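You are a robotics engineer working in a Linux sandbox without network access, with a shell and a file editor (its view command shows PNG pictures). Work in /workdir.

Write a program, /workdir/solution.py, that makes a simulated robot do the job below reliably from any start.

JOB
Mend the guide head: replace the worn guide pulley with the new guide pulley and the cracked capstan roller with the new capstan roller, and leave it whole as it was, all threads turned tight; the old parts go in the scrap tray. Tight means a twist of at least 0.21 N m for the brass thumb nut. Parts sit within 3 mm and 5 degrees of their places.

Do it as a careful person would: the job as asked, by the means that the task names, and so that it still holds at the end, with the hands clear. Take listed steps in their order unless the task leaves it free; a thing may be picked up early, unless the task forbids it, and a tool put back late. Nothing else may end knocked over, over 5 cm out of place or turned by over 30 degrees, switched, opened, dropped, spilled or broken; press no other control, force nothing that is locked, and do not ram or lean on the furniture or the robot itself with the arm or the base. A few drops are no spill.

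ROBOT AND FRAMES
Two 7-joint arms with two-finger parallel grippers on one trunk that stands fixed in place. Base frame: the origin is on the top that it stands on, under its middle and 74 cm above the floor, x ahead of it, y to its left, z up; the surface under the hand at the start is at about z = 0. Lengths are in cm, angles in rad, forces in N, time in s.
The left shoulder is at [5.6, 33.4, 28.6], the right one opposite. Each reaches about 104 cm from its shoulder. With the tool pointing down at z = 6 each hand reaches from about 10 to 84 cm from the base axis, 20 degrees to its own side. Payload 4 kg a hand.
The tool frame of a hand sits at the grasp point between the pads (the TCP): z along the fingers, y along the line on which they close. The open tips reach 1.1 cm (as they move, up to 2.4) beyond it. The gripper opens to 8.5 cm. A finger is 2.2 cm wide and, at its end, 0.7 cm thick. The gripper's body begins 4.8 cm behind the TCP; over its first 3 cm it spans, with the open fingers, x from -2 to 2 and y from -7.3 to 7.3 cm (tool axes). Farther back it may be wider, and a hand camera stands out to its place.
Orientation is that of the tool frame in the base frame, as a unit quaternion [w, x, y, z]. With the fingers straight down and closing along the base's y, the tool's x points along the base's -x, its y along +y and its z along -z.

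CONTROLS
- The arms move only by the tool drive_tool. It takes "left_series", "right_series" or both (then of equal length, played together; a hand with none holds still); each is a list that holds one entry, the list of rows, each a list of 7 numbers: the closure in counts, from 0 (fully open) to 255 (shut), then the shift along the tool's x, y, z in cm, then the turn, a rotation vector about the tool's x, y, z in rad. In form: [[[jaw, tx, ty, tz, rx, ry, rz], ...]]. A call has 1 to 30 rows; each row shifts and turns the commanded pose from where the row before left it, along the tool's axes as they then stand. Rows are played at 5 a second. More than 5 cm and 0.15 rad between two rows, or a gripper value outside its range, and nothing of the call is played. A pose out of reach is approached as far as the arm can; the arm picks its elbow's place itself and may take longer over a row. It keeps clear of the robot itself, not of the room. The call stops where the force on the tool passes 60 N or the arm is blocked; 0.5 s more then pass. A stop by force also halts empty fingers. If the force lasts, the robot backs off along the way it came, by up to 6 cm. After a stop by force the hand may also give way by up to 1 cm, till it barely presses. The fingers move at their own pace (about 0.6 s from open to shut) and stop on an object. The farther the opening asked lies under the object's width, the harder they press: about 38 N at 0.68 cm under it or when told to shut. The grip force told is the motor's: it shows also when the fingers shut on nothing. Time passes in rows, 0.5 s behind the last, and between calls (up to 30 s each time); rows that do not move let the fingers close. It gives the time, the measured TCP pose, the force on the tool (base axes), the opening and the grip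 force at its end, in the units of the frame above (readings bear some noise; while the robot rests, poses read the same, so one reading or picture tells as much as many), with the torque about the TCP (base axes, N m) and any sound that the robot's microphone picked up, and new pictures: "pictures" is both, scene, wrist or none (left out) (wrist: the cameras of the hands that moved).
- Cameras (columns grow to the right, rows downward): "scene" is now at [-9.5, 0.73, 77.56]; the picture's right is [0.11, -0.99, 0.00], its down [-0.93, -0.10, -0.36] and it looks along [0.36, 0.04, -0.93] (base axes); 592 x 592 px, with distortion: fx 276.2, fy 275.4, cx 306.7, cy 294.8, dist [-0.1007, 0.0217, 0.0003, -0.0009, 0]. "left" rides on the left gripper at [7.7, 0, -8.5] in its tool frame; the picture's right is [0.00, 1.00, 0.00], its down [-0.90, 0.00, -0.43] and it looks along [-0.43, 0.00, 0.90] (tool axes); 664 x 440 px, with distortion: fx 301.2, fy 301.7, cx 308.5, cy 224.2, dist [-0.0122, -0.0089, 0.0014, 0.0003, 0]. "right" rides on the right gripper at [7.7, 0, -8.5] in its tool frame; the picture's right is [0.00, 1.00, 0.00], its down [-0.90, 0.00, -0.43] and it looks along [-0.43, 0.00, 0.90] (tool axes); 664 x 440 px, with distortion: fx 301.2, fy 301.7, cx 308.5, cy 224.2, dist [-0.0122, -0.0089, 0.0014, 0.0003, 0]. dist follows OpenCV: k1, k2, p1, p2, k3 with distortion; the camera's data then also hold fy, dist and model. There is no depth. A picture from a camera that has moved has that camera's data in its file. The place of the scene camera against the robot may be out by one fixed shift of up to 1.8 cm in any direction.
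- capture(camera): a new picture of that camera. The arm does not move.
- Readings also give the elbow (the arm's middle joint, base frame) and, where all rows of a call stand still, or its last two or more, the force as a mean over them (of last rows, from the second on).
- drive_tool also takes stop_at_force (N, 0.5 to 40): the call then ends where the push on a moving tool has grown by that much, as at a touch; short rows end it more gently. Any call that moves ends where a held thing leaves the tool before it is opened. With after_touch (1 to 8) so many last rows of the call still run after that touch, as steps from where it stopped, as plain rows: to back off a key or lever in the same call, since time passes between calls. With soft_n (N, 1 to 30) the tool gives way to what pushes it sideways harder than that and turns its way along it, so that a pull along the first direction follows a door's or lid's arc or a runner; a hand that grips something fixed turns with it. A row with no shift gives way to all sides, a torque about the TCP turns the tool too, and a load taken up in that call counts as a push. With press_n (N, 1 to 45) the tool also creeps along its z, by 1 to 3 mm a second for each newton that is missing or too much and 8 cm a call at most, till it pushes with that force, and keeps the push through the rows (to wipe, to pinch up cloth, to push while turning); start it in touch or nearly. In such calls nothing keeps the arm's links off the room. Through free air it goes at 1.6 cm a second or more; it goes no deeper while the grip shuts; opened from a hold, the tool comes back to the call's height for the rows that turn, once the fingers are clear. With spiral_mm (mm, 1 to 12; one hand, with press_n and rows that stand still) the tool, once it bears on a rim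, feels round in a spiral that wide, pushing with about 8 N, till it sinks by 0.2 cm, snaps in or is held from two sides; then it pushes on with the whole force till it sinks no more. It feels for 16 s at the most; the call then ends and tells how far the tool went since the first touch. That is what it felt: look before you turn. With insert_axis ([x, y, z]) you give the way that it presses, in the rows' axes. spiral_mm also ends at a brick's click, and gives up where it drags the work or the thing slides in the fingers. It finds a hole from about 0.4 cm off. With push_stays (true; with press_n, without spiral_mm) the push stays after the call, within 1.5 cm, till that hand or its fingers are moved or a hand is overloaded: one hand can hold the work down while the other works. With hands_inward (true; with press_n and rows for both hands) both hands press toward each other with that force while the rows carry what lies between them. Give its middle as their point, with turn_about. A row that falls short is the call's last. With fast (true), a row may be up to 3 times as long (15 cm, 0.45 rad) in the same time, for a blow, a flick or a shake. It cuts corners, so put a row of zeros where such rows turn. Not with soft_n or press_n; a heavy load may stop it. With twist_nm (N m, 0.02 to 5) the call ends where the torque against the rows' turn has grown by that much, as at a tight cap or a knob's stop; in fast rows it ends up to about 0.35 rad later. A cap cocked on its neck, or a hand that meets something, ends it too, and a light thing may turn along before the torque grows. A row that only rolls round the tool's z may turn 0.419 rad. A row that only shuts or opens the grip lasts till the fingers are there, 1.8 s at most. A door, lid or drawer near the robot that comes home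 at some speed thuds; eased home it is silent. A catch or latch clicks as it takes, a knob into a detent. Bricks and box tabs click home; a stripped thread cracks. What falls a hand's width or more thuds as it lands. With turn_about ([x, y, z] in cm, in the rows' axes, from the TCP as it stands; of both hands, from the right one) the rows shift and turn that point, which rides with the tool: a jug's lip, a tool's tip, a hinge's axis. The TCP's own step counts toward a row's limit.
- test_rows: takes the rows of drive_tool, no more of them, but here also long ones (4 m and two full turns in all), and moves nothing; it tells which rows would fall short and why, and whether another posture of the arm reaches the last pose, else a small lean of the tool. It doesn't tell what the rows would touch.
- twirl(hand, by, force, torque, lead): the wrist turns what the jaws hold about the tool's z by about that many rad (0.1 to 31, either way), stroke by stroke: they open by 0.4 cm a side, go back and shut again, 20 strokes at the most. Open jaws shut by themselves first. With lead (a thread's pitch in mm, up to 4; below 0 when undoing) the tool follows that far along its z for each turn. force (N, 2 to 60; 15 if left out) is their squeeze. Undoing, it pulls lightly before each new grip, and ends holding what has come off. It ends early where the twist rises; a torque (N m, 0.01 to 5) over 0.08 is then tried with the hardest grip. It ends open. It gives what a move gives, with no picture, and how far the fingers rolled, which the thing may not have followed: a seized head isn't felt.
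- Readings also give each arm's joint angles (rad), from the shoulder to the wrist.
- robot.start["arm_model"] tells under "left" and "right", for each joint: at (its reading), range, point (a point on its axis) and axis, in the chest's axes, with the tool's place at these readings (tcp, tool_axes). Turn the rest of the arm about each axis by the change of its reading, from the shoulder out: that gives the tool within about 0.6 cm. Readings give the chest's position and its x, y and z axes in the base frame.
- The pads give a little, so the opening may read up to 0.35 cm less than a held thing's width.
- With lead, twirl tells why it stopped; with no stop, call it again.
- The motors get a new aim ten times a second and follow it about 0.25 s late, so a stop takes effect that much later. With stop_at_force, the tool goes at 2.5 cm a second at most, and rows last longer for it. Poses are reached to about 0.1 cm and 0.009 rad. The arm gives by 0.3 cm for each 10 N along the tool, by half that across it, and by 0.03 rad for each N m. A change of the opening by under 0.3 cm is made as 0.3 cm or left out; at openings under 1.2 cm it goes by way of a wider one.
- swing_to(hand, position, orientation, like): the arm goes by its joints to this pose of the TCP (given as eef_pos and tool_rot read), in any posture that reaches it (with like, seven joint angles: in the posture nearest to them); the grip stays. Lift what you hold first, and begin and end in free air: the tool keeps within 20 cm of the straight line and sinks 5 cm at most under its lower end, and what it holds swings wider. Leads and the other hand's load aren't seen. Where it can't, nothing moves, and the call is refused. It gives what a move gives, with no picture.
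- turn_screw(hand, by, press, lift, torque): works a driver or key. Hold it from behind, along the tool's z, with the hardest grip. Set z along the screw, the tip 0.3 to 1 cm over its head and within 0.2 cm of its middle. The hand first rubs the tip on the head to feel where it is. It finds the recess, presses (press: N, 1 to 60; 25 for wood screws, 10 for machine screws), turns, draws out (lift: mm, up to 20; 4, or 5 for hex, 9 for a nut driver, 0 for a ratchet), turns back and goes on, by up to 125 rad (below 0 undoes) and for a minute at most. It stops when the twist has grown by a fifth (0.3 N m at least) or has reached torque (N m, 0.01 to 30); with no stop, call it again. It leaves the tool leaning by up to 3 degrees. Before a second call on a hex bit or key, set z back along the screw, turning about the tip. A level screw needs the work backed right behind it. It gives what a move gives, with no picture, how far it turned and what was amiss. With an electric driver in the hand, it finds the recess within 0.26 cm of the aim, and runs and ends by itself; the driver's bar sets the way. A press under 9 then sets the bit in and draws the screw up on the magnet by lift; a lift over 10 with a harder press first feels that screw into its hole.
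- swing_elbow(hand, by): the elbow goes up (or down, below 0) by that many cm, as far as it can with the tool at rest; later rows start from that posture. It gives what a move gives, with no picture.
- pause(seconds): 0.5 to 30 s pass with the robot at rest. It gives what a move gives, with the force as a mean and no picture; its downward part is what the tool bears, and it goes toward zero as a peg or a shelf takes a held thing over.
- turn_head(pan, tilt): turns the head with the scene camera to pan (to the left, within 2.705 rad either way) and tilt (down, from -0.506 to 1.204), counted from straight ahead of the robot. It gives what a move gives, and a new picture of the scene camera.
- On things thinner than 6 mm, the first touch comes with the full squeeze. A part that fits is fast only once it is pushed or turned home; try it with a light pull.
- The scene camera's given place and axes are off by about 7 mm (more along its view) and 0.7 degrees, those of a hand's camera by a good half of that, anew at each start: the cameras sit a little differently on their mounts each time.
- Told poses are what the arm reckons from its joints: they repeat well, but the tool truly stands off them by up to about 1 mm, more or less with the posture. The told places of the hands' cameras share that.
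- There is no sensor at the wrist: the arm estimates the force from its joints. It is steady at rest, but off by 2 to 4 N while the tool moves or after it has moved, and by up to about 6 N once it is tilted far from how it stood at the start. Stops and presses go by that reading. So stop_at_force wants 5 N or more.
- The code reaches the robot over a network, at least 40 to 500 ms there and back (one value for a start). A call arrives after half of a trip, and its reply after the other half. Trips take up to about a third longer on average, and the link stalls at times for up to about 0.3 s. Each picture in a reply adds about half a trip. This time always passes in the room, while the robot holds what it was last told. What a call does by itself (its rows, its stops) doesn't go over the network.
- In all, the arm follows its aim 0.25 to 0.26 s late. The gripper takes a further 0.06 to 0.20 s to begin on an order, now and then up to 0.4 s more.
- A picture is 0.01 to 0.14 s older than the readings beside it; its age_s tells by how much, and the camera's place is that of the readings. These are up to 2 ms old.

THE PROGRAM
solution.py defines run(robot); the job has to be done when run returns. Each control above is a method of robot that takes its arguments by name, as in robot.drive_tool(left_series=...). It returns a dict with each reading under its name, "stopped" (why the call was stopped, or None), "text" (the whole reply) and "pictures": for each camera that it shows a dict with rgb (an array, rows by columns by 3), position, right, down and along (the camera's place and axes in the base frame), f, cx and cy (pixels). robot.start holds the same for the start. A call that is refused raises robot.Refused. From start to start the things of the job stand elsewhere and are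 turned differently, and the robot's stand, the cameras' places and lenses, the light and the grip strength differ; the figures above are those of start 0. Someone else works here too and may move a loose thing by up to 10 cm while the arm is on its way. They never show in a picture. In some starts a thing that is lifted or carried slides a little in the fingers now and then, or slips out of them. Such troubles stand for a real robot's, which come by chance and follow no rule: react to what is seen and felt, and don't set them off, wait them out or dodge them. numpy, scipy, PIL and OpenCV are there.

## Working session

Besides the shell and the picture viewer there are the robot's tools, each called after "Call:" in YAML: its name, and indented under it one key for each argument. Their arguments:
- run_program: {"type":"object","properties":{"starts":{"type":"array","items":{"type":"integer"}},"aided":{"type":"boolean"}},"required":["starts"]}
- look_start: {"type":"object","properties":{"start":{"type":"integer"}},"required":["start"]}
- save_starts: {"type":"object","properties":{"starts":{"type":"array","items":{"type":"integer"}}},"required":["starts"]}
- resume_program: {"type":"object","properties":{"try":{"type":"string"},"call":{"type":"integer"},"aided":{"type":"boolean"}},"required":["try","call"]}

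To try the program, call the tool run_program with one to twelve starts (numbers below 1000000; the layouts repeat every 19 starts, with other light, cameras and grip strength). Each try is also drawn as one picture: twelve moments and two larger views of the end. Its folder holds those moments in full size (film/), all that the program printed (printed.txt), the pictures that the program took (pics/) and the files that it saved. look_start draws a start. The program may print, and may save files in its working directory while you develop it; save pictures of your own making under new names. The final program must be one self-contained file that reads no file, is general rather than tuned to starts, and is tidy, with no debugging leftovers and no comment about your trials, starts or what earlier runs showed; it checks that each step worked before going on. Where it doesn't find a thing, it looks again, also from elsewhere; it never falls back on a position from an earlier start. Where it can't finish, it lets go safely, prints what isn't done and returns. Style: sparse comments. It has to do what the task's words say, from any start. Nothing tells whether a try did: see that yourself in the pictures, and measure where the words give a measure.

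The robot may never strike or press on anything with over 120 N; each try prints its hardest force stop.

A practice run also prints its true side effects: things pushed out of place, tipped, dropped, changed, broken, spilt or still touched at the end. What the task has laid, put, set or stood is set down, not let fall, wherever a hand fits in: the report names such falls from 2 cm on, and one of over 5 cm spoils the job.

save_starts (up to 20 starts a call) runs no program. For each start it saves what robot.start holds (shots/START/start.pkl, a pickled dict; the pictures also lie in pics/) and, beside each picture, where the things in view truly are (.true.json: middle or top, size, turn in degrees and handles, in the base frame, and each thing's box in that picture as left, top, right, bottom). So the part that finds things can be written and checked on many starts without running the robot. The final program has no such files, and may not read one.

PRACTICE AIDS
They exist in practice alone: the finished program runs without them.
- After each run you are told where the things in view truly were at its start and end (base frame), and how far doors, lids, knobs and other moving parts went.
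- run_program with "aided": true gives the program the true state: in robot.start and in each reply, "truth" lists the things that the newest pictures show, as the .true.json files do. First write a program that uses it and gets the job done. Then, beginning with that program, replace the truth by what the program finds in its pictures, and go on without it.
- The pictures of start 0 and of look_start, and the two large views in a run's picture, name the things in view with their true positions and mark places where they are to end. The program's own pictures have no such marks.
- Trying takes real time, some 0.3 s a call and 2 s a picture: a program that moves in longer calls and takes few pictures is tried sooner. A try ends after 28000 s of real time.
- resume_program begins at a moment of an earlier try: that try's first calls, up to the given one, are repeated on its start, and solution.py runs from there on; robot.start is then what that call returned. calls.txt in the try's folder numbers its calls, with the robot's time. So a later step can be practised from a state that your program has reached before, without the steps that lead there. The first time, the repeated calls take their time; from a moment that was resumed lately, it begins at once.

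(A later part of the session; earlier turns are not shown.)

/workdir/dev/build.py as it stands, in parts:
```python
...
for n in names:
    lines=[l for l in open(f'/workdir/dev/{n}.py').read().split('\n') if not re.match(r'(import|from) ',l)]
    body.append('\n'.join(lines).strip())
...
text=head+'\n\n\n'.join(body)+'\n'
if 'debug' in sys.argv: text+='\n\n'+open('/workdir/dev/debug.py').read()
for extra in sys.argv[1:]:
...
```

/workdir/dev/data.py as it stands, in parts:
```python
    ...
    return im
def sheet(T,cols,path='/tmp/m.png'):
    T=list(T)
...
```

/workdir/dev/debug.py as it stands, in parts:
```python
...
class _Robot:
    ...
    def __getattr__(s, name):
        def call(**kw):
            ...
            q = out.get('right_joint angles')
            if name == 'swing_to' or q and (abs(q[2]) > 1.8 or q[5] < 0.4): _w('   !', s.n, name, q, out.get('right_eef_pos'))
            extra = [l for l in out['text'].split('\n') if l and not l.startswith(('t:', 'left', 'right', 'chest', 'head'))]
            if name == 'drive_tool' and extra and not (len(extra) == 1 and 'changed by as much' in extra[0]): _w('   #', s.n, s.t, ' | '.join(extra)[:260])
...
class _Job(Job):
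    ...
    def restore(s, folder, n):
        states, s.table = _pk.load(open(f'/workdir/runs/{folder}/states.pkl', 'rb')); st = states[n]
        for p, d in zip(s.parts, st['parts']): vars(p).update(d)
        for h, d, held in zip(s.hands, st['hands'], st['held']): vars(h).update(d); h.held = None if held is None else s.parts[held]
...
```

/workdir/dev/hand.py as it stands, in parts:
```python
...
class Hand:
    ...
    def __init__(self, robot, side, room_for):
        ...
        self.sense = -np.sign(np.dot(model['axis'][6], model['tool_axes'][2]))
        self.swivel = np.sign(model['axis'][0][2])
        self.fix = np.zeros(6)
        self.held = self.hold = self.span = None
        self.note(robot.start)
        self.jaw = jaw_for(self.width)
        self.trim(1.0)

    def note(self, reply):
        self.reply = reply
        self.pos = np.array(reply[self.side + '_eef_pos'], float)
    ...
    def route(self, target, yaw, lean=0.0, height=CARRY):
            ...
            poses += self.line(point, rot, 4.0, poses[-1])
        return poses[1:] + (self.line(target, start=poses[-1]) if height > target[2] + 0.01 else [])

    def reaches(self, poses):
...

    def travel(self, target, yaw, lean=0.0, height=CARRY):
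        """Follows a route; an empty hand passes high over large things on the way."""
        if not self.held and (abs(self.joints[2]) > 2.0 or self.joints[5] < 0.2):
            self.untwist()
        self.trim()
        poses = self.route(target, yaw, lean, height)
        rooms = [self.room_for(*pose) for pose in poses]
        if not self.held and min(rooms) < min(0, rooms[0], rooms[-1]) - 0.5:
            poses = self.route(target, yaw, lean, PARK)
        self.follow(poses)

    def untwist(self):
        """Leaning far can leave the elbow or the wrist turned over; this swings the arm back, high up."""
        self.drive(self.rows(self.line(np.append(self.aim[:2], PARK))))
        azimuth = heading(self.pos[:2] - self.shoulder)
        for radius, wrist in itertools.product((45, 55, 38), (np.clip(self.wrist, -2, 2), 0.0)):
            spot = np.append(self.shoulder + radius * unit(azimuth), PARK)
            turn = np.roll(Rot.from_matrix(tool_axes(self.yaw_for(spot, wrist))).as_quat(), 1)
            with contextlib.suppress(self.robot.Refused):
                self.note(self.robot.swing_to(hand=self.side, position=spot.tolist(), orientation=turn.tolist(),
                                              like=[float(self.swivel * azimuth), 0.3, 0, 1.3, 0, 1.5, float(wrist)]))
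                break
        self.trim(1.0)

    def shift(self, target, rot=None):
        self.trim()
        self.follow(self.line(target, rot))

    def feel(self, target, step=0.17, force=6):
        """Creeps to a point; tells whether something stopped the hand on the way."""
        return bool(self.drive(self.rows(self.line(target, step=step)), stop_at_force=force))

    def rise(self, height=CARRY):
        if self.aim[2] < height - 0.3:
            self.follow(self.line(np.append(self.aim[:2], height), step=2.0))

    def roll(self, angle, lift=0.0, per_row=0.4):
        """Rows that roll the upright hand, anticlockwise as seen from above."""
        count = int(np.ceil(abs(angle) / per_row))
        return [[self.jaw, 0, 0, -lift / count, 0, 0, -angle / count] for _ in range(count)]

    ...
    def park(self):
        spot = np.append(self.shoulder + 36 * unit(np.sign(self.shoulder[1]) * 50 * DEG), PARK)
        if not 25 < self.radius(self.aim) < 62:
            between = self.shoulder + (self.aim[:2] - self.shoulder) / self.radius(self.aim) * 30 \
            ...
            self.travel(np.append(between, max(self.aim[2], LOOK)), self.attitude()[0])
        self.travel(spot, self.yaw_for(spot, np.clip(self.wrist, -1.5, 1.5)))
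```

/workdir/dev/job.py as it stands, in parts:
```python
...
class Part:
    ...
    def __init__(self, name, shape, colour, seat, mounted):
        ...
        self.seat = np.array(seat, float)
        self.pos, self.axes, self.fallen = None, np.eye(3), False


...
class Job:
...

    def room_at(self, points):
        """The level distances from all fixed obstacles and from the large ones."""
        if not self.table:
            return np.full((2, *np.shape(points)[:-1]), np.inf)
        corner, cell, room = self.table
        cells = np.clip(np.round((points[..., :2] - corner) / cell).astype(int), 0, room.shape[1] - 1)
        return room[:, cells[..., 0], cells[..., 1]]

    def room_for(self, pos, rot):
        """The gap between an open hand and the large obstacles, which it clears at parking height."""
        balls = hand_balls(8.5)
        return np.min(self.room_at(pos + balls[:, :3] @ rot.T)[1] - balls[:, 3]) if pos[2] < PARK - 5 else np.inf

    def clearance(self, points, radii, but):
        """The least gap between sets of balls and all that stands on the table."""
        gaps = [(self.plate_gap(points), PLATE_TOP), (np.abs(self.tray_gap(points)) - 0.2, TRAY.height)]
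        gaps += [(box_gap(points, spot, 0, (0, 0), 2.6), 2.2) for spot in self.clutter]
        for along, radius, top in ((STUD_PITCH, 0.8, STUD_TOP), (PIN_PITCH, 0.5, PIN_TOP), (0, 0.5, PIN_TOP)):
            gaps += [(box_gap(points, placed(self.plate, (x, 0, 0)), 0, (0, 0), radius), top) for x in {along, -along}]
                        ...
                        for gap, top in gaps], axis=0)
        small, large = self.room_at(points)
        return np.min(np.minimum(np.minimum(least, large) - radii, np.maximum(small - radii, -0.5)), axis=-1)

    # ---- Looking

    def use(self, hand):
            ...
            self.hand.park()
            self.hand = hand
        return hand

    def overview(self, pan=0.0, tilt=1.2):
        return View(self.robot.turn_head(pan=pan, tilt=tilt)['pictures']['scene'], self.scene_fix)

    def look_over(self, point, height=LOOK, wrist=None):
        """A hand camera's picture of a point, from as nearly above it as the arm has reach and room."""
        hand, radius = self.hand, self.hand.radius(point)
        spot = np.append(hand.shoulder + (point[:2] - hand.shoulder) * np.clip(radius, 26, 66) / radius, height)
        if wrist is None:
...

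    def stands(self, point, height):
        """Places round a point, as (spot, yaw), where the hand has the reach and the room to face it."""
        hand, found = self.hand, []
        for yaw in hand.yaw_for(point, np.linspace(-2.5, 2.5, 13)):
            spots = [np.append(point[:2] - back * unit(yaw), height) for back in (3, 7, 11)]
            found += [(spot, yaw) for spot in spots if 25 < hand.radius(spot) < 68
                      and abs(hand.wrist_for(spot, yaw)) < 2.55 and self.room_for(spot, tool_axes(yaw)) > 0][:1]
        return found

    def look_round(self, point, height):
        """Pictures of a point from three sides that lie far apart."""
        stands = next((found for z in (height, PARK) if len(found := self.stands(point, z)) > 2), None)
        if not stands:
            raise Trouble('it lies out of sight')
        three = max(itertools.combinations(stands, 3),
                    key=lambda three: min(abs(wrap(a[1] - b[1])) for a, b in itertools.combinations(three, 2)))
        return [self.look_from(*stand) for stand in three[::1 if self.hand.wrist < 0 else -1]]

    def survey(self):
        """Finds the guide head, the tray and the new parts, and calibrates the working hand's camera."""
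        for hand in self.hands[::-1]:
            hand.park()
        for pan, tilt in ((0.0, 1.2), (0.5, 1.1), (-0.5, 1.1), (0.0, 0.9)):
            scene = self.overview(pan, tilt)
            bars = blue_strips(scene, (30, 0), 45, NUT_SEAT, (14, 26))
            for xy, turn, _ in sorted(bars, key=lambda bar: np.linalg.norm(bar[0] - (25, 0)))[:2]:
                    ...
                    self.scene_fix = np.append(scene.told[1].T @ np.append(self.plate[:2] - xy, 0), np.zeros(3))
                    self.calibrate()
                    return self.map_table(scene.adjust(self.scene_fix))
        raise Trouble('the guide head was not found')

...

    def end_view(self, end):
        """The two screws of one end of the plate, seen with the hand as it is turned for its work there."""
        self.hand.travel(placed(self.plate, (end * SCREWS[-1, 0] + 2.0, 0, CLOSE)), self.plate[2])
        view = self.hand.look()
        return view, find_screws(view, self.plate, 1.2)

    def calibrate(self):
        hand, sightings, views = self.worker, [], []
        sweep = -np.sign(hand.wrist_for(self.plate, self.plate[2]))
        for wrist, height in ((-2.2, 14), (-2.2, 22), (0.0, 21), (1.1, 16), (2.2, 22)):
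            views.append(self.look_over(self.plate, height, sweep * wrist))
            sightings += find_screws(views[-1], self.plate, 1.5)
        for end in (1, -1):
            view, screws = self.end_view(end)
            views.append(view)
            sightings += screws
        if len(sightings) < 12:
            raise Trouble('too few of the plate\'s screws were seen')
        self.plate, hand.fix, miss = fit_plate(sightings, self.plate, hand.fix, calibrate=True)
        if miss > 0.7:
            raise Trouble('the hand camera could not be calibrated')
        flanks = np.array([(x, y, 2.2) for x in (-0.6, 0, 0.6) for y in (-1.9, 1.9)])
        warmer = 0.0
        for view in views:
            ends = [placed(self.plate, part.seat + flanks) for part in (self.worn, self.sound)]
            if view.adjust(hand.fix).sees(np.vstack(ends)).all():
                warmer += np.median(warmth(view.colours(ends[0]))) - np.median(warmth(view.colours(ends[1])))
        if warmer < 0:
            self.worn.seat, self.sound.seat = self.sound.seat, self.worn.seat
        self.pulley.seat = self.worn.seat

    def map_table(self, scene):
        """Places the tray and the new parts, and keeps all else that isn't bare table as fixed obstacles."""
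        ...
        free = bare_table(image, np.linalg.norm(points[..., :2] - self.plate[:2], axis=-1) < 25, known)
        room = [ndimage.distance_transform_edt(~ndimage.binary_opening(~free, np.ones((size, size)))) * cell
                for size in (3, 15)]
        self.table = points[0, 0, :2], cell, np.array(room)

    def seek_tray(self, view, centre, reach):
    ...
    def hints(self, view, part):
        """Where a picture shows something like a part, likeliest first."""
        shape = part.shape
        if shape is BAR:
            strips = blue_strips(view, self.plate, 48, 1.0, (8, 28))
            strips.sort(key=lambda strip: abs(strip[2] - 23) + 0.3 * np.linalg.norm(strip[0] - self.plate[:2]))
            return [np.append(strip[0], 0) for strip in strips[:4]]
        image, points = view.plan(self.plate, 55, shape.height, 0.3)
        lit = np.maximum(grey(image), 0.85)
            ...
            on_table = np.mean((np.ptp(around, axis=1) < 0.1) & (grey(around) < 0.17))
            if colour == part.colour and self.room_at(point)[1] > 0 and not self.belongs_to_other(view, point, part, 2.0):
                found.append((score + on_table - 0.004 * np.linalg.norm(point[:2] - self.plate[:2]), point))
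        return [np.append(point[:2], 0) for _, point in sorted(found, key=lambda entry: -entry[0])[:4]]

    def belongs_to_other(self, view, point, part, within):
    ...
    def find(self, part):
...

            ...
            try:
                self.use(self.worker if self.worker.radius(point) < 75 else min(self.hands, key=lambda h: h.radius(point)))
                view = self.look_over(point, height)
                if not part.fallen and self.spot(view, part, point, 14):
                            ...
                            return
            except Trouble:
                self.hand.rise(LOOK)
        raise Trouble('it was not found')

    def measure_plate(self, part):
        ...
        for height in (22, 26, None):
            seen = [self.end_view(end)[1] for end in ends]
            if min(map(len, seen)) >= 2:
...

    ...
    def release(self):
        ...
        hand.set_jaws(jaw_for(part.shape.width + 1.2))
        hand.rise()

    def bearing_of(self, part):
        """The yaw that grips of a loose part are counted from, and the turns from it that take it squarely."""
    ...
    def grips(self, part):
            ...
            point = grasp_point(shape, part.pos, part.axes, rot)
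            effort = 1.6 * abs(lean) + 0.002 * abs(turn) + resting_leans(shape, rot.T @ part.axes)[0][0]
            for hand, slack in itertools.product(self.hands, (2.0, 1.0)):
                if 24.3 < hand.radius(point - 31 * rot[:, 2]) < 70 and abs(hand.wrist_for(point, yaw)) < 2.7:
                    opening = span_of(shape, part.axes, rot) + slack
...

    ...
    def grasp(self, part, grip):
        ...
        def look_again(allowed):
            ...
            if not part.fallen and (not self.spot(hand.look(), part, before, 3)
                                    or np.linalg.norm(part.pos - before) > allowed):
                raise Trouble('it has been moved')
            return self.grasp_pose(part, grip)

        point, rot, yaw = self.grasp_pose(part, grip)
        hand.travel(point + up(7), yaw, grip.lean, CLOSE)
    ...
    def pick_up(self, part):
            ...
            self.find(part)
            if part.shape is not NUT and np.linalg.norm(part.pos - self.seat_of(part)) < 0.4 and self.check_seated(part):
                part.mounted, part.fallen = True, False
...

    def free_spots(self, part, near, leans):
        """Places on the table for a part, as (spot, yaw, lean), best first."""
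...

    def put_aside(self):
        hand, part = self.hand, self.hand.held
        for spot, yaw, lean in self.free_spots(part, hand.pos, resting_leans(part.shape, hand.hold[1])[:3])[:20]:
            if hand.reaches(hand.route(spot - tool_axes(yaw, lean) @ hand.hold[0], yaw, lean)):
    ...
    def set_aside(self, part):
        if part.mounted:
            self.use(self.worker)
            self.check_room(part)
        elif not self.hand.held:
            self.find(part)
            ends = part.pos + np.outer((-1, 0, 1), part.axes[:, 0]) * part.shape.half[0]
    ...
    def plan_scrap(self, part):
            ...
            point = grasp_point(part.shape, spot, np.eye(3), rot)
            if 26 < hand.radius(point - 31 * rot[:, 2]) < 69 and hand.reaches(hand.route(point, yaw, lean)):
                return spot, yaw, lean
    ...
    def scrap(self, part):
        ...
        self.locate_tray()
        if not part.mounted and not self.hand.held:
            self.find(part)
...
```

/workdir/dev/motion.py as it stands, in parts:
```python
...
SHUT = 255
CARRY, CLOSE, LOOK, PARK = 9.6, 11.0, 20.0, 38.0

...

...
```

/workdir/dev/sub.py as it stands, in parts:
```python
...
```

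```bash
cd /workdir; cat > /tmp/e.py <<'E'
import sys; sys.path.insert(0,'/workdir/dev')
from sub import sub
import re
def between(f,a,b,new):
    f='/workdir/dev/'+f; s=open(f).read(); i=s.index(a); j=s.index(b,i); open(f,'w').write(s[:i]+new+s[j:])
sub('motion.py','CARRY, CLOSE, LOOK, PARK = 9.6, 11.0, 20.0, 38.0\n','CARRY, CLOSE, LOOK, PARK = 9.6, 11.0, 20.0, 38.0\nARM_LENGTH, HAND_LENGTH = 71.5, 31.0\nBENCH_MIDDLE = np.array([25.0, 0.0])\n')
sub('hand.py',"        self.swivel = np.sign(model['axis'][0][2])\n","        self.swivel = np.sign(model['axis'][0][2])\n        self.shoulder_height = robot.start['chest position'][2]\n        self.stuck = False\n")
sub('hand.py','''        return poses[1:] + (self.line(target, start=poses[-1]) if height > target[2] + 0.01 else [])
''','''        poses += self.line(target, start=poses[-1]) if height > target[2] + 0.01 else []
        return [(self.pulled_in(pos, rot) if pos[2] > CLOSE + 1 else pos, rot) for pos, rot in poses[1:]]

    def pulled_in(self, pos, rot):
        """A point, moved towards the shoulder as far as the arm's length demands."""
        wrist = pos - HAND_LENGTH * rot[:, 2]
        excess = self.radius(wrist) - np.sqrt(ARM_LENGTH ** 2 - (wrist[2] - self.shoulder_height) ** 2)
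        return pos - max(excess, 0) * np.append(unit(heading(wrist[:2] - self.shoulder)), 0)
''')
sub('hand.py','''            self.trim(1.0)
            raise Trouble('the arm fell short')
''','''            self.trim(1.0)
            self.stuck = True
            raise Trouble('the arm fell short')
''')
between('hand.py','    def travel(','    def shift(','''    def travel(self, target, yaw, lean=0.0, height=CARRY):
        """Follows a route; an empty hand passes high over large things on the way."""
        if self.stuck:
            self.work_free()
        elif not self.held and self.is_twisted():
            self.untwist()
        self.trim()
        poses = self.route(target, yaw, lean, height)
        rooms = [self.room_for(*pose) for pose in poses]
        if not self.held and min(rooms) < min(0, rooms[0], rooms[-1]) - 0.5:
            poses = self.route(target, yaw, lean, PARK)
        self.follow(poses)

    def approach(self, target):
        """Goes straight towards a point, as far as the arm can."""
        self.drive(self.rows(self.line(target)))
        self.trim(1.0)

    def work_free(self):
        self.stuck = False
        self.approach(np.append(self.aim[:2], max(self.aim[2], CARRY)))
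        way = BENCH_MIDDLE - self.aim[:2]
        if self.aim[2] > CARRY - 1:
            self.approach(self.aim + np.append(way * 10 / max(10, np.linalg.norm(way)), 0))
        if not self.held:
            self.untwist()

    def is_twisted(self):
        """Leaning far can leave the elbow or the wrist turned over."""
        return self.joints[5] < 0.1 or abs(wrap(self.wrist - self.wrist_for(self.pos, self.attitude()[0]))) > 1.4

    def untwist(self):
        """Swings the empty arm, high up, back into its usual posture."""
        self.approach(self.pulled_in(np.append(self.aim[:2], PARK), self.aim_rot))
        azimuth = np.clip(heading(self.pos[:2] - self.shoulder), -45 * DEG, 45 * DEG)
        for radius, wrist in itertools.product((45, 55, 38), (np.clip(self.wrist, -2, 2), 0.0)):
            spot = np.append(self.shoulder + radius * unit(azimuth), PARK)
            turn = np.roll(Rot.from_matrix(tool_axes(self.yaw_for(spot, wrist))).as_quat(), 1)
            with contextlib.suppress(self.robot.Refused):
                self.note(self.robot.swing_to(hand=self.side, position=spot.tolist(), orientation=turn.tolist(),
                                              like=[float(self.swivel * azimuth), 0.3, 0, 1.3, 0, 1.5, float(wrist)]))
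                break
        self.trim(1.0)

''')
between('hand.py','        if not 25 < self.radius(self.aim) < 62:','        self.travel(spot, self.yaw_for(spot, np.clip','''        if self.radius(self.aim) < 25:
            between = self.shoulder + 30 * unit(heading(self.aim[:2] - self.shoulder))
            self.travel(np.append(between, max(self.aim[2], LOOK)), self.attitude()[0])
''')
# room
between('job.py','    def room_at(','    def clearance(','''    def room_at(self, points):
        """The level distances from all fixed obstacles and from the large ones, the leaflets, which lean away."""
        if not self.table:
            return np.inf, np.inf
        corner, cell, maps = self.table

        def read(room, xy):
            return room[tuple(np.moveaxis(np.clip(np.round((xy - corner) / cell).astype(int), 0, len(room) - 1), -1, 0))]

        xy, height = points[..., :2], points[..., 2:]
        return read(maps[0], xy), np.maximum(read(maps[1], xy), read(maps[1], xy - height * (0.5, 0)))

    def room_for(self, pos, rot):
        """The gap between an open hand and the large obstacles, which it clears at parking height."""
        balls = hand_balls(8.5)
        return np.min(self.room_at(pos + balls[:, :3] @ rot.T)[1] - balls[:, 3]) if pos[2] < PARK - 5 else np.inf

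''')
sub('job.py','''        small, large = self.room_at(points)
        return np.min(np.minimum(np.minimum(least, large) - radii, np.maximum(small - radii, -0.5)), axis=-1)
''','''        small, large = self.room_at(points)
        small = np.maximum(np.hypot(small, np.maximum(points[..., 2] - 4, 0)) - radii, -0.5)
        return np.min(np.minimum(np.minimum(least, large) - radii, small), axis=-1)
''')
sub('job.py','''        room = [ndimage.distance_transform_edt(~ndimage.binary_opening(~free, np.ones((size, size)))) * cell
                for size in (3, 15)]
        self.table = points[0, 0, :2], cell, np.array(room)
''','''        small, large = (ndimage.binary_opening(~free, np.ones((size, size))) for size in (3, 15))
        large &= points[..., 0] > self.plate[0]
        self.table = points[0, 0, :2], cell, [ndimage.distance_transform_edt(~mask) * cell for mask in (small, large)]
''')
sub('job.py','''            if colour == part.colour and self.room_at(point)[1] > 0 and not self.belongs_to_other(view, point, part, 2.0):
                found.append((score + on_table - 0.004 * np.linalg.norm(point[:2] - self.plate[:2]), point))
        return [np.append(point[:2], 0) for _, point in sorted(found, key=lambda entry: -entry[0])[:4]]
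''','''            if colour == part.colour and not self.belongs_to_other(view, point, part, 2.0):
                found.append((score + on_table - 0.004 * np.linalg.norm(point[:2] - self.plate[:2]), point))
        found = [np.append(point[:2], 0) for _, point in sorted(found, key=lambda entry: -entry[0])]
        return [point for point in found if self.room_at(point)[1] > 0][:4]
''')
sub('job.py','''            return [np.append(strip[0], 0) for strip in strips[:4]]
''','''            return [point for strip in strips if self.room_at(point := np.append(strip[0], 0))[1] > 0][:4]
''')
# hands
sub('job.py','''            self.hand = hand
        return hand
''','''            self.hand = hand
        if self.table and not hand.fix.any():
            self.calibrate()
        return hand

    def use_nearest(self, point, reach):
        """The working hand if a point is within this reach of it, else the nearer hand."""
        near = self.worker.radius(point) < reach
        return self.use(self.worker if near else min(self.hands, key=lambda hand: hand.radius(point)))
''')
between('job.py','    def calibrate(','    def map_table(','''    def calibrate(self):
        """Works out how the hand's camera sits, from the plate's screws seen from all round. Gives the pictures."""
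        hand, sweep = self.hand, -np.sign(self.hand.wrist_for(self.plate, self.plate[2]))
        views = [self.look_over(self.plate, height, sweep * wrist)
                 for wrist, height in ((-2.2, 14), (-2.2, 22), (0.0, 21), (1.1, 16), (2.2, 22))]
        views += [self.end_view(end) for end in (1, -1) if hand is self.worker]
        sightings = [screw for view in views for screw in find_screws(view, self.plate, 1.5)]
        if len(sightings) < 10:
            raise Trouble('too few of the plate\\'s screws were seen')
        plate, fix, miss = fit_plate(sightings, self.plate, hand.fix, calibrate=True)
        if miss > 0.7:
            raise Trouble('the hand camera could not be calibrated')
        self.plate, hand.fix = plate, fix
        return [view.adjust(fix) for view in views]

    def tell_pulleys_apart(self, views):
        """The worn pulley is the yellowed one."""
        flanks = np.array([(x, y, 2.2) for x in (-0.6, 0, 0.6) for y in (-1.9, 1.9)])
        ends = [placed(self.plate, part.seat + flanks) for part in (self.worn, self.sound)]
        tones = np.sum([[np.median(warmth(view.colours(end))) for end in ends]
                        for view in views if view.sees(np.vstack(ends)).all()], axis=0)
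        if tones[0] < tones[1]:
            self.worn.seat, self.sound.seat = self.sound.seat, self.worn.seat
        self.pulley.seat = self.worn.seat

''')
sub('job.py','''                    self.calibrate()
                    return self.map_table''','''                    self.tell_pulleys_apart(self.calibrate())
                    return self.map_table''')
between('job.py','    def end_view(','    def calibrate(','''    def end_view(self, end):
        """A picture of one end of the plate, taken with the hand as it is turned for its work there."""
        self.hand.travel(placed(self.plate, (end * SCREWS[-1, 0] + 2.0, 0, CLOSE)), self.plate[2])
        return self.hand.look()

''')
sub('job.py',"seen = [self.end_view(end)[1] for end in ends]","seen = [find_screws(self.end_view(end), self.plate, 1.2) for end in ends]")
between('job.py','    def stands(','    def survey(','''    def stands(self, point, height):
        """Places round a point, as (spot, yaw), where the hand has the reach and the room to face it."""
        hand, found = self.hand, []
        for yaw in hand.yaw_for(point, np.linspace(-2.5, 2.5, 13)):
            spots = [np.append(point[:2] - back * unit(yaw), height) for back in (3, 7, 11)]
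            found += [(spot, yaw) for spot in spots if 25 < hand.radius(spot) < 68 and spot[0] > 11
                      and abs(hand.wrist_for(spot, yaw)) < 2.55 and self.room_for(spot, tool_axes(yaw)) > 0][:1]
        return found

    def look_round(self, point, height):
        """Pictures of a point from three sides that lie far apart."""
        stands = next((found for z in (height, PARK) if len(found := self.stands(point, z)) > 2), [])
        stands, views, yaws = stands[::1 if self.hand.wrist < 0 else -1], [], []
        while stands and len(views) < 3:
            gaps = [min([2.0] + [abs(wrap(yaw - before)) for before in yaws]) for _, yaw in stands]
            spot, yaw = stands.pop(np.argmax(gaps))
            if self.hand.reaches(self.hand.route(spot, yaw)):
                with contextlib.suppress(Trouble):
                    views.append(self.look_from(spot, yaw))
                    yaws.append(yaw)
        if len(views) < 2:
            raise Trouble('it cannot be seen from two sides')
        return views

''')
sub('job.py','''        shape = part.shape
        views = self.look_round(''','''        shape = part.shape
        self.use_nearest(point, 60)
        views = self.look_round(''')
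sub('job.py','''                self.use(self.worker if self.worker.radius(point) < 75 else min(self.hands, key=lambda h: h.radius(point)))
''','''                self.use_nearest(point, 60 if part.fallen else 80)
''')
sub('job.py','''            except Trouble:
                self.hand.rise(LOOK)
        raise''','''            except Trouble as trouble:
                print(f'looking for the {part.name}: {trouble}')
        raise''')
sub('job.py','''                                    or np.linalg.norm(part.pos - before) > allowed):
                raise Trouble('it has been moved')
''','''                                    or np.linalg.norm(part.pos - before) > allowed):
                part.misses += 1
                part.fallen = part.misses % 2 == 0
                raise Trouble('it is not where it was seen')
''')
sub('job.py',"self.pos, self.axes, self.fallen = None, np.eye(3), False","self.pos, self.axes, self.fallen, self.misses = None, np.eye(3), False, 0")
sub('job.py',"if part.shape is not NUT and np.linalg.norm(part.pos - self.seat_of(part)) < 0.4 and self.check_seated(part):","on_seat = np.all(np.abs(part.pos - self.seat_of(part)) < (0.5, 0.5, 0.8))\n            if part.shape is not NUT and on_seat and self.check_seated(part):")
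sub('job.py',"            effort = 1.6 * abs(lean) + 0.002 * abs(turn) + resting_leans(shape, rot.T @ part.axes)[0][0]\n","            effort = 1.6 * abs(lean) + 0.002 * abs(turn) + resting_leans(shape, rot.T @ part.axes)[0][0]\n            effort += 1.5 * (lean != 0 and not part.fallen)\n")
sub('job.py',"hand.radius(point - 31 * rot[:, 2]) < 70 and","hand.radius(point - HAND_LENGTH * rot[:, 2]) < 70 and")
sub('job.py',"if 26 < hand.radius(point - 31 * rot[:, 2]) < 69","if 26 < hand.radius(point - HAND_LENGTH * rot[:, 2]) < 69")
between('job.py','    def free_spots(','    def put_aside(','''    def free_spots(self, part, leans):
        """Places on the table for the held part, as (spot, yaw, lean), best first.
        The working hand has to be able to take it there again from straight above."""
        shape, hand, options = part.shape, self.hand, []
        spots = grid(self.plate, 33, 0, 1.5).reshape(-1, 3)
        spots = spots[(np.abs(self.worker.radius(spots) - 47) < 17) & (self.tray_gap(spots) > 0) & (spots[:, 0] > 12)
                      & np.all([arm.radius(spots) > 21 for arm in self.hands], axis=0)]
        balls, points = hand_balls(shape.width + 2), spots + up(shape.grip)
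        body = np.array([(x, 0, shape.grip - 0.5, shape.radius) for x in np.linspace(-1, 1, 9) * shape.half[0]])
        for (effort, lean), turn in itertools.product(leans, range(-180, 180, 30)):
            yaw = self.plate[2] + turn * DEG
            upright, rot = tool_axes(yaw), tool_axes(yaw, lean)
            room = np.min([self.clearance(points[:, None] + shown[:, :3] @ axes.T, shown[:, 3], part)
                           for shown, axes in ((body, upright), (balls, upright), (balls, rot))], axis=0)
            cost = effort + 0.04 * np.linalg.norm(spots[:, :2] - hand.pos[:2], axis=1) + 0.005 * abs(turn) \\
                + 2 * np.maximum(1.5 - room, 0) + 0.4 * np.maximum(4 - room, 0)
            cost += 10 * (np.abs(hand.radius(points - HAND_LENGTH * rot[:, 2]) - 46) > 20)
            cost += [10 * (abs(hand.wrist_for(spot, yaw)) > 2.4) for spot in spots]
            options.append((cost.min(), spots[np.argmin(cost)], yaw, lean))
        return [option[1:] for option in sorted(options, key=lambda option: option[0])]

''')
sub('job.py',"self.free_spots(part, hand.pos, resting_leans","self.free_spots(part, resting_leans")
sub('job.py','''        if part.mounted:
            self.use(self.worker)
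            self.check_room(part)
        elif not self.hand.held:
''','''        if not part.mounted and not self.hand.held:
''')
sub('job.py','''        hand.rise()

    def persist(''','''        if hand.stuck:
            hand.work_free()
        hand.rise()

    def persist(''')
sub('debug.py',"if l and not l.startswith(('t:', 'left', 'right', 'chest', 'head'))]","if l and not l.startswith(('t:', 'left_', 'right_', 'chest', 'head'))]")
sub('debug.py',"(abs(q[2]) > 1.8 or q[5] < 0.4)","(abs(q[2]) > 2.3 or q[5] < 0.1)")
sub('debug.py',"for p, d in zip(s.parts, st['parts']): vars(p).update(d)","s.table = (s.table[0], s.table[1], list(s.table[2]))\n        if (s.table[2][1][:20] == 0).any():\n            m = s.table[2][1] == 0; m[:110] = False; s.table[2][1] = ndimage.distance_transform_edt(~m) * 0.5\n        for p, d in zip(s.parts, st['parts']): vars(p).update(d)")
E
python3 /tmp/e.py; echo "RESUME=('025_start50', 266)" > /tmp/ex.py; python3 dev/build.py debug /tmp/ex.py; dev/py dev/lint.py
```

```text
undefined {}
unknown attrs set()
unused ['_PK']
long [234, 413, 807, 977, 994, 1017, 1023, 1429, 1446, 1455, 1480, 1481, 1631, 1635, 1643, 1644, 1645, 1648, 1656, 1657, 1666, 1667, 1678, 1682, 1684, 1685, 1689, 1691, 1693, 1695]
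```

Call:
resume_program:
  try: "025_start50"
  call: 266
  aided: true

```text
start 50: the program ran to its end; ended at 1324 s after 394 calls; force stops 0; side effects: none; picture: runs/026_start50/film.png
truly, at the start (base frame, cm): guide pulley middle [30.5, 20.8, 2.3], turned -90.0 degrees; capstan roller middle [41.2, 9.0, 1.1], turned 139.0 degrees; guide pulley middle [18.9, -1.2, 1.1], turned -128.0 degrees; bridge bar middle [30.5, 15.0, 4.1], turned -90.0 degrees; brass thumb nut middle [30.5, 25.0, 5.3], turned -90.0 degrees; brass thumb nut middle [30.5, 5.0, 5.3], turned -90.0 degrees; worn guide pulley middle [30.5, 9.2, 2.3], turned -90.0 degrees; cracked capstan roller middle [30.5, 15.0, 2.3], turned -90.0 degrees; scrap tray top [31.0, 39.0, 0.4], turned -90.0 degrees; leaflet middle [56.9, 8.7, 13.3], turned -89.0 degrees; clamp knob middle [34.0, 61.5, 1.0], turned 0.0 degrees; guide head plate middle [30.5, 15.0, 2.7], turned -90.0 degrees; unpolished connector middle [24.0, 57.1, 3.6], turned -90.0 degrees; unpolished connector middle [24.0, 60.3, 3.6], turned -90.0 degrees; unpolished connector middle [24.0, 63.5, 3.6], turned -90.0 degrees; unpolished connector middle [24.0, 66.7, 3.6], turned -90.0 degrees
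truly, at the end (base frame, cm): guide pulley middle [30.5, 20.8, 2.3], turned -92.0 degrees; capstan roller middle [30.4, 15.1, 2.3], turned 49.0 degrees; guide pulley middle [30.4, 9.3, 2.3], turned -130.0 degrees; bridge bar middle [30.4, 15.0, 4.1], turned -90.0 degrees; brass thumb nut middle [30.5, 25.0, 5.3], turned 89.0 degrees; brass thumb nut middle [30.3, 5.0, 5.3], turned 61.0 degrees; worn guide pulley middle [28.3, 36.6, 1.5], turned -116.0 degrees; cracked capstan roller middle [34.0, 41.3, 1.5], turned 28.0 degrees; scrap tray top [30.9, 39.4, 0.4], turned -90.0 degrees; unpolished connector middle [24.0, 60.3, 3.6], turned -90.0 degrees; unpolished connector middle [24.0, 63.5, 3.6], turned -90.0 degrees; unpolished connector middle [24.0, 57.1, 3.6], turned -90.0 degrees; unpolished connector middle [24.0, 66.7, 3.6], turned -90.0 degrees; unpolished connector middle [24.0, 69.9, 3.6], turned -90.0 degrees; clamp knob middle [34.0, 61.5, 1.0], turned 0.0 degrees; brass collar middle [34.0, 70.5, 0.6], turned 0.0 degrees
The guide head is mended.
```

```bash
cd /workdir; L(){ grep -v -E "undo|spin|tray \[" runs/$1/log.txt | cut -c1-200; }; L 026_start50 | sed -n '1,/STEP fit/p'
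```

```text
   # 267 572.50 right joints allow a turn about the tool's z of: [4.014, -3.142]
[267 572s] STEP scrap the cracked capstan roller
   # 268 574.80 right joints allow a turn about the tool's z of: [3.665, -3.665]
   # 270 582.10 right joints allow a turn about the tool's z of: [2.443, -3.665]
   # 271 584.90 right joints allow a turn about the tool's z of: [2.443, -3.665]
   # 272 590.60 left joints allow a turn about the tool's z of: [6.283, -2.443]
   # 274 592.20 left joints allow a turn about the tool's z of: [6.283, -0.698]
   # 276 596.80 left joints allow a turn about the tool's z of: [4.538, -2.967]
   # 278 599.90 left joints allow a turn about the tool's z of: [3.491, -4.189]
   # 280 603.10 left joints allow a turn about the tool's z of: [2.269, -5.236]
   # 282 606.50 left joints allow a turn about the tool's z of: [0.698, -6.283]
   # 285 609.50 left joints allow a turn about the tool's z of: [2.793, -5.061]
   # 288 614.00 left joints allow a turn about the tool's z of: [4.538, -4.538]
   # 291 618.50 left joints allow a turn about the tool's z of: [6.283, -1.222]
[292 618s] study cracked capstan roller [32.81 32.37  0.  ] 6 True q 0.79 [32.96 30.79  2.64] [ 0.08 -0.72  0.69] fallen True err [-0.04 -0.01  0.04] tilt 134 yaw 55.0
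   # 293 634.80 left joints allow a turn about the tool's z of: [5.061, -0.873]
   # 296 638.80 left joints allow a turn about the tool's z of: [5.236, -4.189]
   # 299 642.60 left joints allow a turn about the tool's z of: [4.189, -5.236]
   # 302 645.50 left joints allow a turn about the tool's z of: [4.712, -4.712]
[303 646s] study cracked capstan roller [24.85 35.37  0.  ] 3 False q 0.43 err [-8.15  4.57 -1.5 ] tilt 134 yaw 55.0
   # 304 656.80 left joints allow a turn about the tool's z of: [2.967, -3.142]
   # 306 663.60 right joints allow a turn about the tool's z of: [1.92, -6.283]
   # 309 668.20 right joints allow a turn about the tool's z of: [3.84, -4.538]
   # 312 673.30 right joints allow a turn about the tool's z of: [5.585, -2.793]
[313 673s] study cracked capstan roller [29.01 -1.88  0.  ] 3 False q 0.29 err [ -3.99 -32.68  -1.5 ] tilt 134 yaw 55.0
   # 314 683.20 right joints allow a turn about the tool's z of: [3.665, -3.491]
   # 315 684.20 right joints allow a turn about the tool's z of: [3.491, -3.491]
   # 317 691.80 left joints allow a turn about the tool's z of: [1.047, -5.061]
   # 318 693.10 left joints allow a turn about the tool's z of: [2.793, -6.283]
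   # 321 697.50 left joints allow a turn about the tool's z of: [4.538, -4.538]
   # 324 702.10 left joints allow a turn about the tool's z of: [5.061, -2.793]
[325 702s] study cracked capstan roller [32.87 31.57  1.87] 6 True q 0.76 [32.96 30.8   2.64] [ 0.1  -0.72  0.69] fallen True err [-0.04 -0.    0.04] tilt 134 yaw 55.0
[342 702s] grip left turn 0.00 lean 15.00 open 7.12 room 0.47 cost 5.06
   # 343 722.90 left joints allow a turn about the tool's z of: [6.283, -2.793]
   # 344 723.70 left joints allow a turn about the tool's z of: [6.283, -2.793]
   # 345 727.00 left joints allow a turn about the tool's z of: [6.283, -2.443]
   # 346 728.70 left joints allow a turn about the tool's z of: [6.283, -2.443]
   # 347 731.00 left joints allow a turn about the tool's z of: [6.283, -2.443]
   # 348 732.10 left joints allow a turn about the tool's z of: [6.283, -2.793]
[349 732s] set_down [18.37  2.93  0.  ] 239.81 lean -16.37 []
   # 350 736.60 left joints allow a turn about the tool's z of: [6.283, -2.269]
   # 351 740.80 left joints allow a turn about the tool's z of: [6.283, -2.443]
   # 352 743.30 left joints allow a turn about the tool's z of: [6.283, -2.443] | stopped in row 9 (left hand): the force on the tool changed by as much as was asked; the commanded pose now lies on th
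   # 353 744.40 left joints allow a turn about the tool's z of: [6.283, -2.443]
   # 354 746.00 left joints allow a turn about the tool's z of: [6.283, -2.094]
   # 355 747.10 left joints allow a turn about the tool's z of: [6.283, -1.92]
   # 356 753.70 left joints allow a turn about the tool's z of: [5.585, -1.745]
   # 357 755.20 left joints allow a turn about the tool's z of: [4.363, -2.618]
   # 358 761.90 right joints allow a turn about the tool's z of: [2.269, -4.538]
   # 359 762.80 right joints allow a turn about the tool's z of: [2.269, -4.538]
   # 362 766.60 right joints allow a turn about the tool's z of: [0.698, -5.411]
   ! 365 drive_tool [-1.592, -0.524, -2.573, 1.901, -0.372, 0.827, 0.035] [20.62, 4.88, 12.41]
   # 365 771.10 right joints allow a turn about the tool's z of: [2.443, -3.316]
   ! 368 drive_tool [-1.527, -0.45, -2.644, 2.0, -0.309, 0.759, 1.96] [15.75, 3.45, 12.56]
   # 368 775.30 right joints allow a turn about the tool's z of: [2.793, -1.222]
[369 775s] study cracked capstan roller [18.66  2.71  0.  ] 3 False q 0.97 err [0.16 0.01 0.  ] tilt 180 yaw 28.0
   ! 371 drive_tool [-1.616, -0.372, -2.74, 2.042, -0.206, 0.764, 2.733] [16.06, 1.18, 13.97]
   # 371 780.90 right joints allow a turn about the tool's z of: [3.84, -0.524]
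   # 374 785.40 right joints allow a turn about the tool's z of: [1.222, -2.443]
   # 377 790.10 right joints allow a turn about the tool's z of: [0.0, -4.538]
[378 790s] study cracked capstan roller [18.57  2.91  0.  ] 6 False q 0.95 err [0.07 0.21 0.  ] tilt 180 yaw 28.0
   # 379 801.70 right joints allow a turn about the tool's z of: [3.491, -3.665]
   # 380 803.30 right joints allow a turn about the tool's z of: [2.269, -4.712]
   # 382 811.40 right joints allow a turn about the tool's z of: [0.524, -5.061]
   # 383 812.90 right joints allow a turn about the tool's z of: [0.0, -5.061]
   # 385 820.60 right joints allow a turn about the tool's z of: [2.793, -4.363]
   # 386 822.80 right joints allow a turn about the tool's z of: [1.571, -5.411]
   # 387 827.90 left joints allow a turn about the tool's z of: [2.967, -4.712]
   # 389 831.90 left joints allow a turn about the tool's z of: [4.014, -3.142]
   # 391 838.70 right joints allow a turn about the tool's z of: [0.524, -5.411]
   # 392 840.40 right joints allow a turn about the tool's z of: [0.0, -5.411]
   ! 395 drive_tool [-1.541, -0.597, -2.452, 1.808, -0.475, 0.906, 0.108] [22.09, 7.24, 12.58]
   # 395 845.10 right joints allow a turn about the tool's z of: [1.92, -3.316]
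   ! 398 drive_tool [-1.525, -0.506, -2.615, 1.913, -0.339, 0.81, 1.979] [17.04, 5.81, 12.54]
   # 398 849.80 right joints allow a turn about the tool's z of: [2.443, -1.222]
[399 850s] study cracked capstan roller [19.93  4.98  0.  ] 3 True q 0.97 [18.57  2.81  1.1 ] [0. 0. 1.] fallen False err [0.07 0.11 0.  ] tilt 180 yaw 28.0
[400 850s] grip right turn 0.00 lean 0.00 open 7.12 room 2.50 cost 0.00
   # 401 857.70 right joints allow a turn about the tool's z of: [1.047, -2.618]
[402 858s] spot cracked capstan roller True from z 9.37 [18.52  2.79  0.  ] q 1.00 err [0.02 0.09 0.  ] tilt 180 yaw 28.0
   ! 403 drive_tool [-1.443, -0.693, -2.382, 2.049, -0.752, 0.702, 1.121] [18.56, 2.78, 5.39]
   # 403 859.00 right joints allow a turn about the tool's z of: [0.873, -2.443]
[404 859s] spot cracked capstan roller True from z 5.39 [18.52  2.78  0.  ] q 1.00 err [0.02 0.08 0.  ] tilt 180 yaw 28.0
   ! 405 drive_tool [-1.489, -0.749, -2.447, 2.068, -0.838, 0.63, 1.196] [18.57, 2.76, 2.45]
   # 405 861.60 right joints allow a turn about the tool's z of: [0.873, -2.443]
[406 862s] spot cracked capstan roller True from z 2.45 [18.53  2.79  0.  ] q 1.00 err [0.03 0.09 0.  ] tilt 180 yaw 28.0
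   ! 407 drive_tool [-1.491, -0.749, -2.447, 2.068, -0.838, 0.63, 1.196] [18.58, 2.77, 2.46]
   # 407 863.60 right joints allow a turn about the tool's z of: [0.873, -2.443]
   # 408 865.10 right joints allow a turn about the tool's z of: [1.222, -2.618]
[409 865s] set_down [33.85 41.4   0.4 ] 269.68 lean 22.00 []
   ! 410 drive_tool [-1.833, -1.171, -2.459, 0.735, -0.908, 1.1, 0.789] [34.08, 40.29, 9.52]
   # 410 869.40 right joints allow a turn about the tool's z of: [3.84, -2.443]
[411 869s] inspect True [0.   0.   2.46] was [0.02 0.   2.46] tilt [ 0.7  -0.22] q 1.00 w 5.20 err [-0.02  0.01 -0.04] tilt 158 yaw 26.0
   ! 412 drive_tool [-1.834, -1.225, -2.499, 0.768, -0.916, 1.011, 0.822] [33.93, 40.43, 4.59]
   # 412 872.40 right joints allow a turn about the tool's z of: [3.84, -2.443]
   ! 413 drive_tool [-1.834, -1.237, -2.501, 0.77, -0.923, 0.998, 0.829] [34.0, 40.43, 3.66]
   # 413 874.60 right joints allow a turn about the tool's z of: [3.84, -2.443]
   ! 414 drive_tool [-1.827, -1.239, -2.499, 0.778, -0.923, 0.986, 0.833] [33.98, 40.43, 3.39]
   # 414 875.80 right joints allow a turn about the tool's z of: [3.84, -2.443]
   ! 415 drive_tool [-1.826, -1.171, -2.457, 0.733, -0.897, 1.094, 0.78] [33.93, 40.45, 9.57]
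   # 415 877.20 right joints allow a turn about the tool's z of: [3.84, -2.443]
   ! 416 drive_tool [-1.833, -1.148, -2.445, 0.7, -0.892, 1.143, 0.759] [33.91, 40.46, 12.07]
   # 416 878.30 right joints allow a turn about the tool's z of: [3.84, -2.443]
[417 878s] spot cracked capstan roller True from z 12.07 [33.96 41.34  0.4 ] q 1.00 err [-0.04  0.04  0.  ] tilt 180 yaw 28.0
   # 418 881.70 right joints allow a turn about the tool's z of: [3.665, -2.967]
[419 882s] STEP fit the new capstan roller
```

```bash
cd /workdir; cat > /tmp/a.py <<'E'
from data import *
from vision import *
for run in ('026_start50','025_start50','025_start45','025_start42','025_start39'):
 for r in recs(run):
  if r['what']=='study':
    t=[t for t in r['truth'] if t['name']=={'new guide pulley':'guide pulley','new capstan roller':'capstan roller'}.get(r['name'],r['name']) and np.linalg.norm(np.array(t['centre'])[:2]-r['centre'][:2])<6]
    if not t or 'bar' in r['name']: continue
    c=np.array(t[0]['centre']); out=[]
    for f in r['files']:
        v=View(load(f),r['fix']); col=v.colours(c+ring(1.7,0.6)[0]); out.append((colour_name(col),np.log(np.median(col,0)+0.05).round(2)))
    print(run,r['n'],r['name'],r['ok'],t[0]['tilt'],out)
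E
dev/py /tmp/a.py
```

```text
026_start50 292 cracked capstan roller True 134 [('yellow', array([-0.64, -1.16, -1.81], dtype=float32)), ('yellow', array([-0.65, -1.21, -2.23], dtype=float32)), ('brown', array([-0.97, -1.51, -2.21], dtype=float32))]
026_start50 325 cracked capstan roller True 134 [('yellow', array([-0.61, -1.16, -1.82], dtype=float32)), ('yellow', array([-0.69, -1.25, -2.18], dtype=float32)), ('yellow', array([-0.88, -1.38, -1.98], dtype=float32))]
026_start50 369 cracked capstan roller False 180 [('yellow', array([-0.84, -1.44, -2.28], dtype=float32)), ('brown', array([-0.19, -0.47, -0.59], dtype=float32)), ('orange', array([-0.46, -0.88, -1.18], dtype=float32))]
026_start50 378 cracked capstan roller False 180 [('yellow', array([-0.6 , -1.09, -1.57], dtype=float32)), ('brown', array([-0.06, -0.3 , -0.39], dtype=float32)), ('yellow', array([-0.58, -1.03, -1.42], dtype=float32))]
026_start50 399 cracked capstan roller True 180 [('yellow', array([-0.72, -1.28, -2.04], dtype=float32)), ('brown', array([-0.16, -0.45, -0.56], dtype=float32)), ('brown', array([-0.36, -0.75, -0.98], dtype=float32))]
025_start50 154 worn guide pulley True 0 [('yellow', array([ 0.22,  0.02, -0.28], dtype=float32)), ('yellow', array([ 0.26,  0.12, -0.02], dtype=float32)), ('yellow', array([ 0.17, -0.03, -0.31], dtype=float32))]
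025_start50 162 worn guide pulley True 0 [('yellow', array([ 0.22,  0.03, -0.24], dtype=float32)), ('yellow', array([ 0.26,  0.13, -0.01], dtype=float32)), ('yellow', array([ 0.23,  0.04, -0.23], dtype=float32))]
025_start50 184 worn guide pulley True 0 [('yellow', array([ 0.17, -0.03, -0.35], dtype=float32)), ('yellow', array([ 0.28,  0.13, -0.02], dtype=float32)), ('yellow', array([ 0.27,  0.08, -0.18], dtype=float32))]
025_start50 228 new guide pulley True 0 [('white', array([0.33, 0.26, 0.32], dtype=float32)), ('white', array([0.41, 0.35, 0.41], dtype=float32)), ('white', array([0.45, 0.38, 0.46], dtype=float32))]
025_start50 313 cracked capstan roller True 134 [('brown', array([-0.5 , -0.88, -1.15], dtype=float32)), ('yellow', array([-0.68, -1.15, -1.61], dtype=float32)), ('yellow', array([-0.67, -1.22, -1.96], dtype=float32))]
025_start45 176 new guide pulley True 0 [('white', array([0.35, 0.31, 0.34], dtype=float32)), ('white', array([0.3 , 0.26, 0.3 ], dtype=float32)), ('white', array([0.29, 0.24, 0.28], dtype=float32))]
025_start45 223 cracked capstan roller True 0 [('brown', array([-0.47, -0.86, -1.16], dtype=float32)), ('brown', array([-0.16, -0.41, -0.5 ], dtype=float32)), ('yellow', array([-0.77, -1.33, -2.  ], dtype=float32))]
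025_start42 612 new guide pulley True 0 [('white', array([0.31, 0.26, 0.33], dtype=float32)), ('white', array([0.41, 0.35, 0.44], dtype=float32)), ('white', array([0.44, 0.38, 0.47], dtype=float32))]
025_start39 271 new capstan roller True 0 [('orange', array([ 0.36, -0.35, -2.52], dtype=float32)), ('orange', array([ 0.3 , -0.4 , -2.53], dtype=float32)), ('orange', array([ 0.24, -0.56, -2.99], dtype=float32))]
```

```bash
cd /workdir; cat > /tmp/a.py <<'E'
from data import *
from vision import *
import collections,os
D=collections.defaultdict(list)
for run in sorted(os.listdir('runs')):
 if run[:3] not in ('021','025','026'): continue
 for r in recs(run):
  if r['what'] in('spot','study','check'):
   for f in r['files'][-(3 if r['what']=='study' else 1):]:
    v=View(load(f),r['fix'])
    for t in r['truth']:
      if t['name'] in('guide pulley','worn guide pulley','capstan roller','cracked capstan roller','brass thumb nut') and 'centre' in t and t['tilt'] in(0,180):
        c=np.array(t['centre']); nut='nut' in t['name']
        if c[2]>2 and not nut: continue
        pts=c+ring(0.6 if nut else 1.7,0.7 if nut else 1.1)[0]
        loc=(c-r['pos'])@r['rot']
        if v.sees(pts).all() and np.linalg.norm(c[:2]-r['pos'][:2])<9:
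            col=v.colours(pts); D[t['name']].append([*np.median(col,0),run[-2:],colour_name(col)])
import matplotlib; matplotlib.use('Agg'); import matplotlib.pyplot as P
fig,ax=P.subplots(1,2,figsize=(13,6))
for k,v in D.items():
    a=np.array([x[:3] for x in v],float); print(k,len(a),collections.Counter(x[4] for x in v))
    ax[0].scatter(a[:,0],a[:,0]-a[:,2],s=8,label=k); ax[1].scatter(a[:,0]-a[:,1],a[:,1]-a[:,2],s=8)
ax[0].legend(); ax[0].set_xlabel('R'); ax[0].set_ylabel('R-B'); ax[1].set_xlabel('R-G'); ax[1].set_ylabel('G-B'); ax[0].grid(); ax[1].grid(); P.tight_layout(); P.savefig('/tmp/m.png',dpi=80)
pickle.dump(dict(D),open('/tmp/col.pkl','wb'))
E
dev/py /tmp/a.py
```

```text
Traceback (most recent call last):
  File "/tmp/a.py", line 19, in <module>
    import matplotlib; matplotlib.use('Agg'); import matplotlib.pyplot as P
    ^^^^^^^^^^^^^^^^^
ModuleNotFoundError: No module named 'matplotlib'
```

View /tmp/m.png

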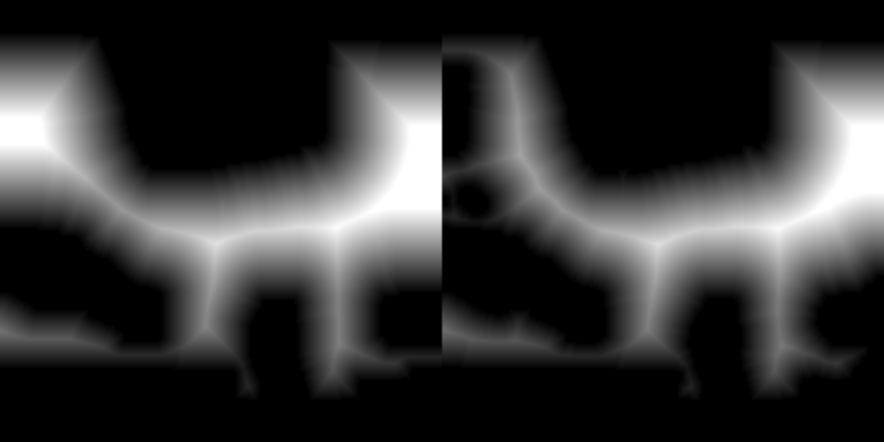

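```bash
cd /workdir; python3 - <<'E'
s=open('/tmp/a.py').read()
s=s[:s.index('import matplotlib')]+'''
im=np.full((520,1100,3),255,np.uint8); C={'guide pulley':(200,0,0),'worn guide pulley':(0,170,0),'capstan roller':(0,120,255),'cracked capstan roller':(0,0,0),'brass thumb nut':(200,0,200)}
for g in np.arange(0,2.1,0.25):
    cv2.line(im,(int(20+g*250),0),(int(20+g*250),520),(220,220,220)); cv2.line(im,(0,int(460-g*250)),(540,int(460-g*250)),(220,220,220))
    cv2.line(im,(int(620+g*400),0),(int(620+g*400),520),(220,220,220)); cv2.line(im,(560,int(460-g*400)),(1100,int(460-g*400)),(220,220,220))
for k,v in D.items():
    a=np.array([x[:3] for x in v],float); print(k,len(a),collections.Counter(x[4] for x in v))
    for r,g,b in a:
        cv2.circle(im,(int(20+r*250),int(460-(r-b)*250)),2,C[k],-1); cv2.circle(im,(int(620+(r-g)*400),int(460-(g-b)*400)),2,C[k],-1)
cv2.imwrite('/tmp/m.png',im); pickle.dump(dict(D),open('/tmp/col.pkl','wb'))
'''
open('/tmp/a.py','w').write(s)
E
dev/py /tmp/a.py
```

```text
brass thumb nut 322 Counter({'yellow': 295, 'brown': 20, 'other': 4, 'white': 2, 'orange': 1})
worn guide pulley 58 Counter({'yellow': 55, 'brown': 3})
guide pulley 203 Counter({'white': 203})
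cracked capstan roller 35 Counter({'brown': 28, 'yellow': 5, 'orange': 2})
capstan roller 71 Counter({'orange': 71})
```

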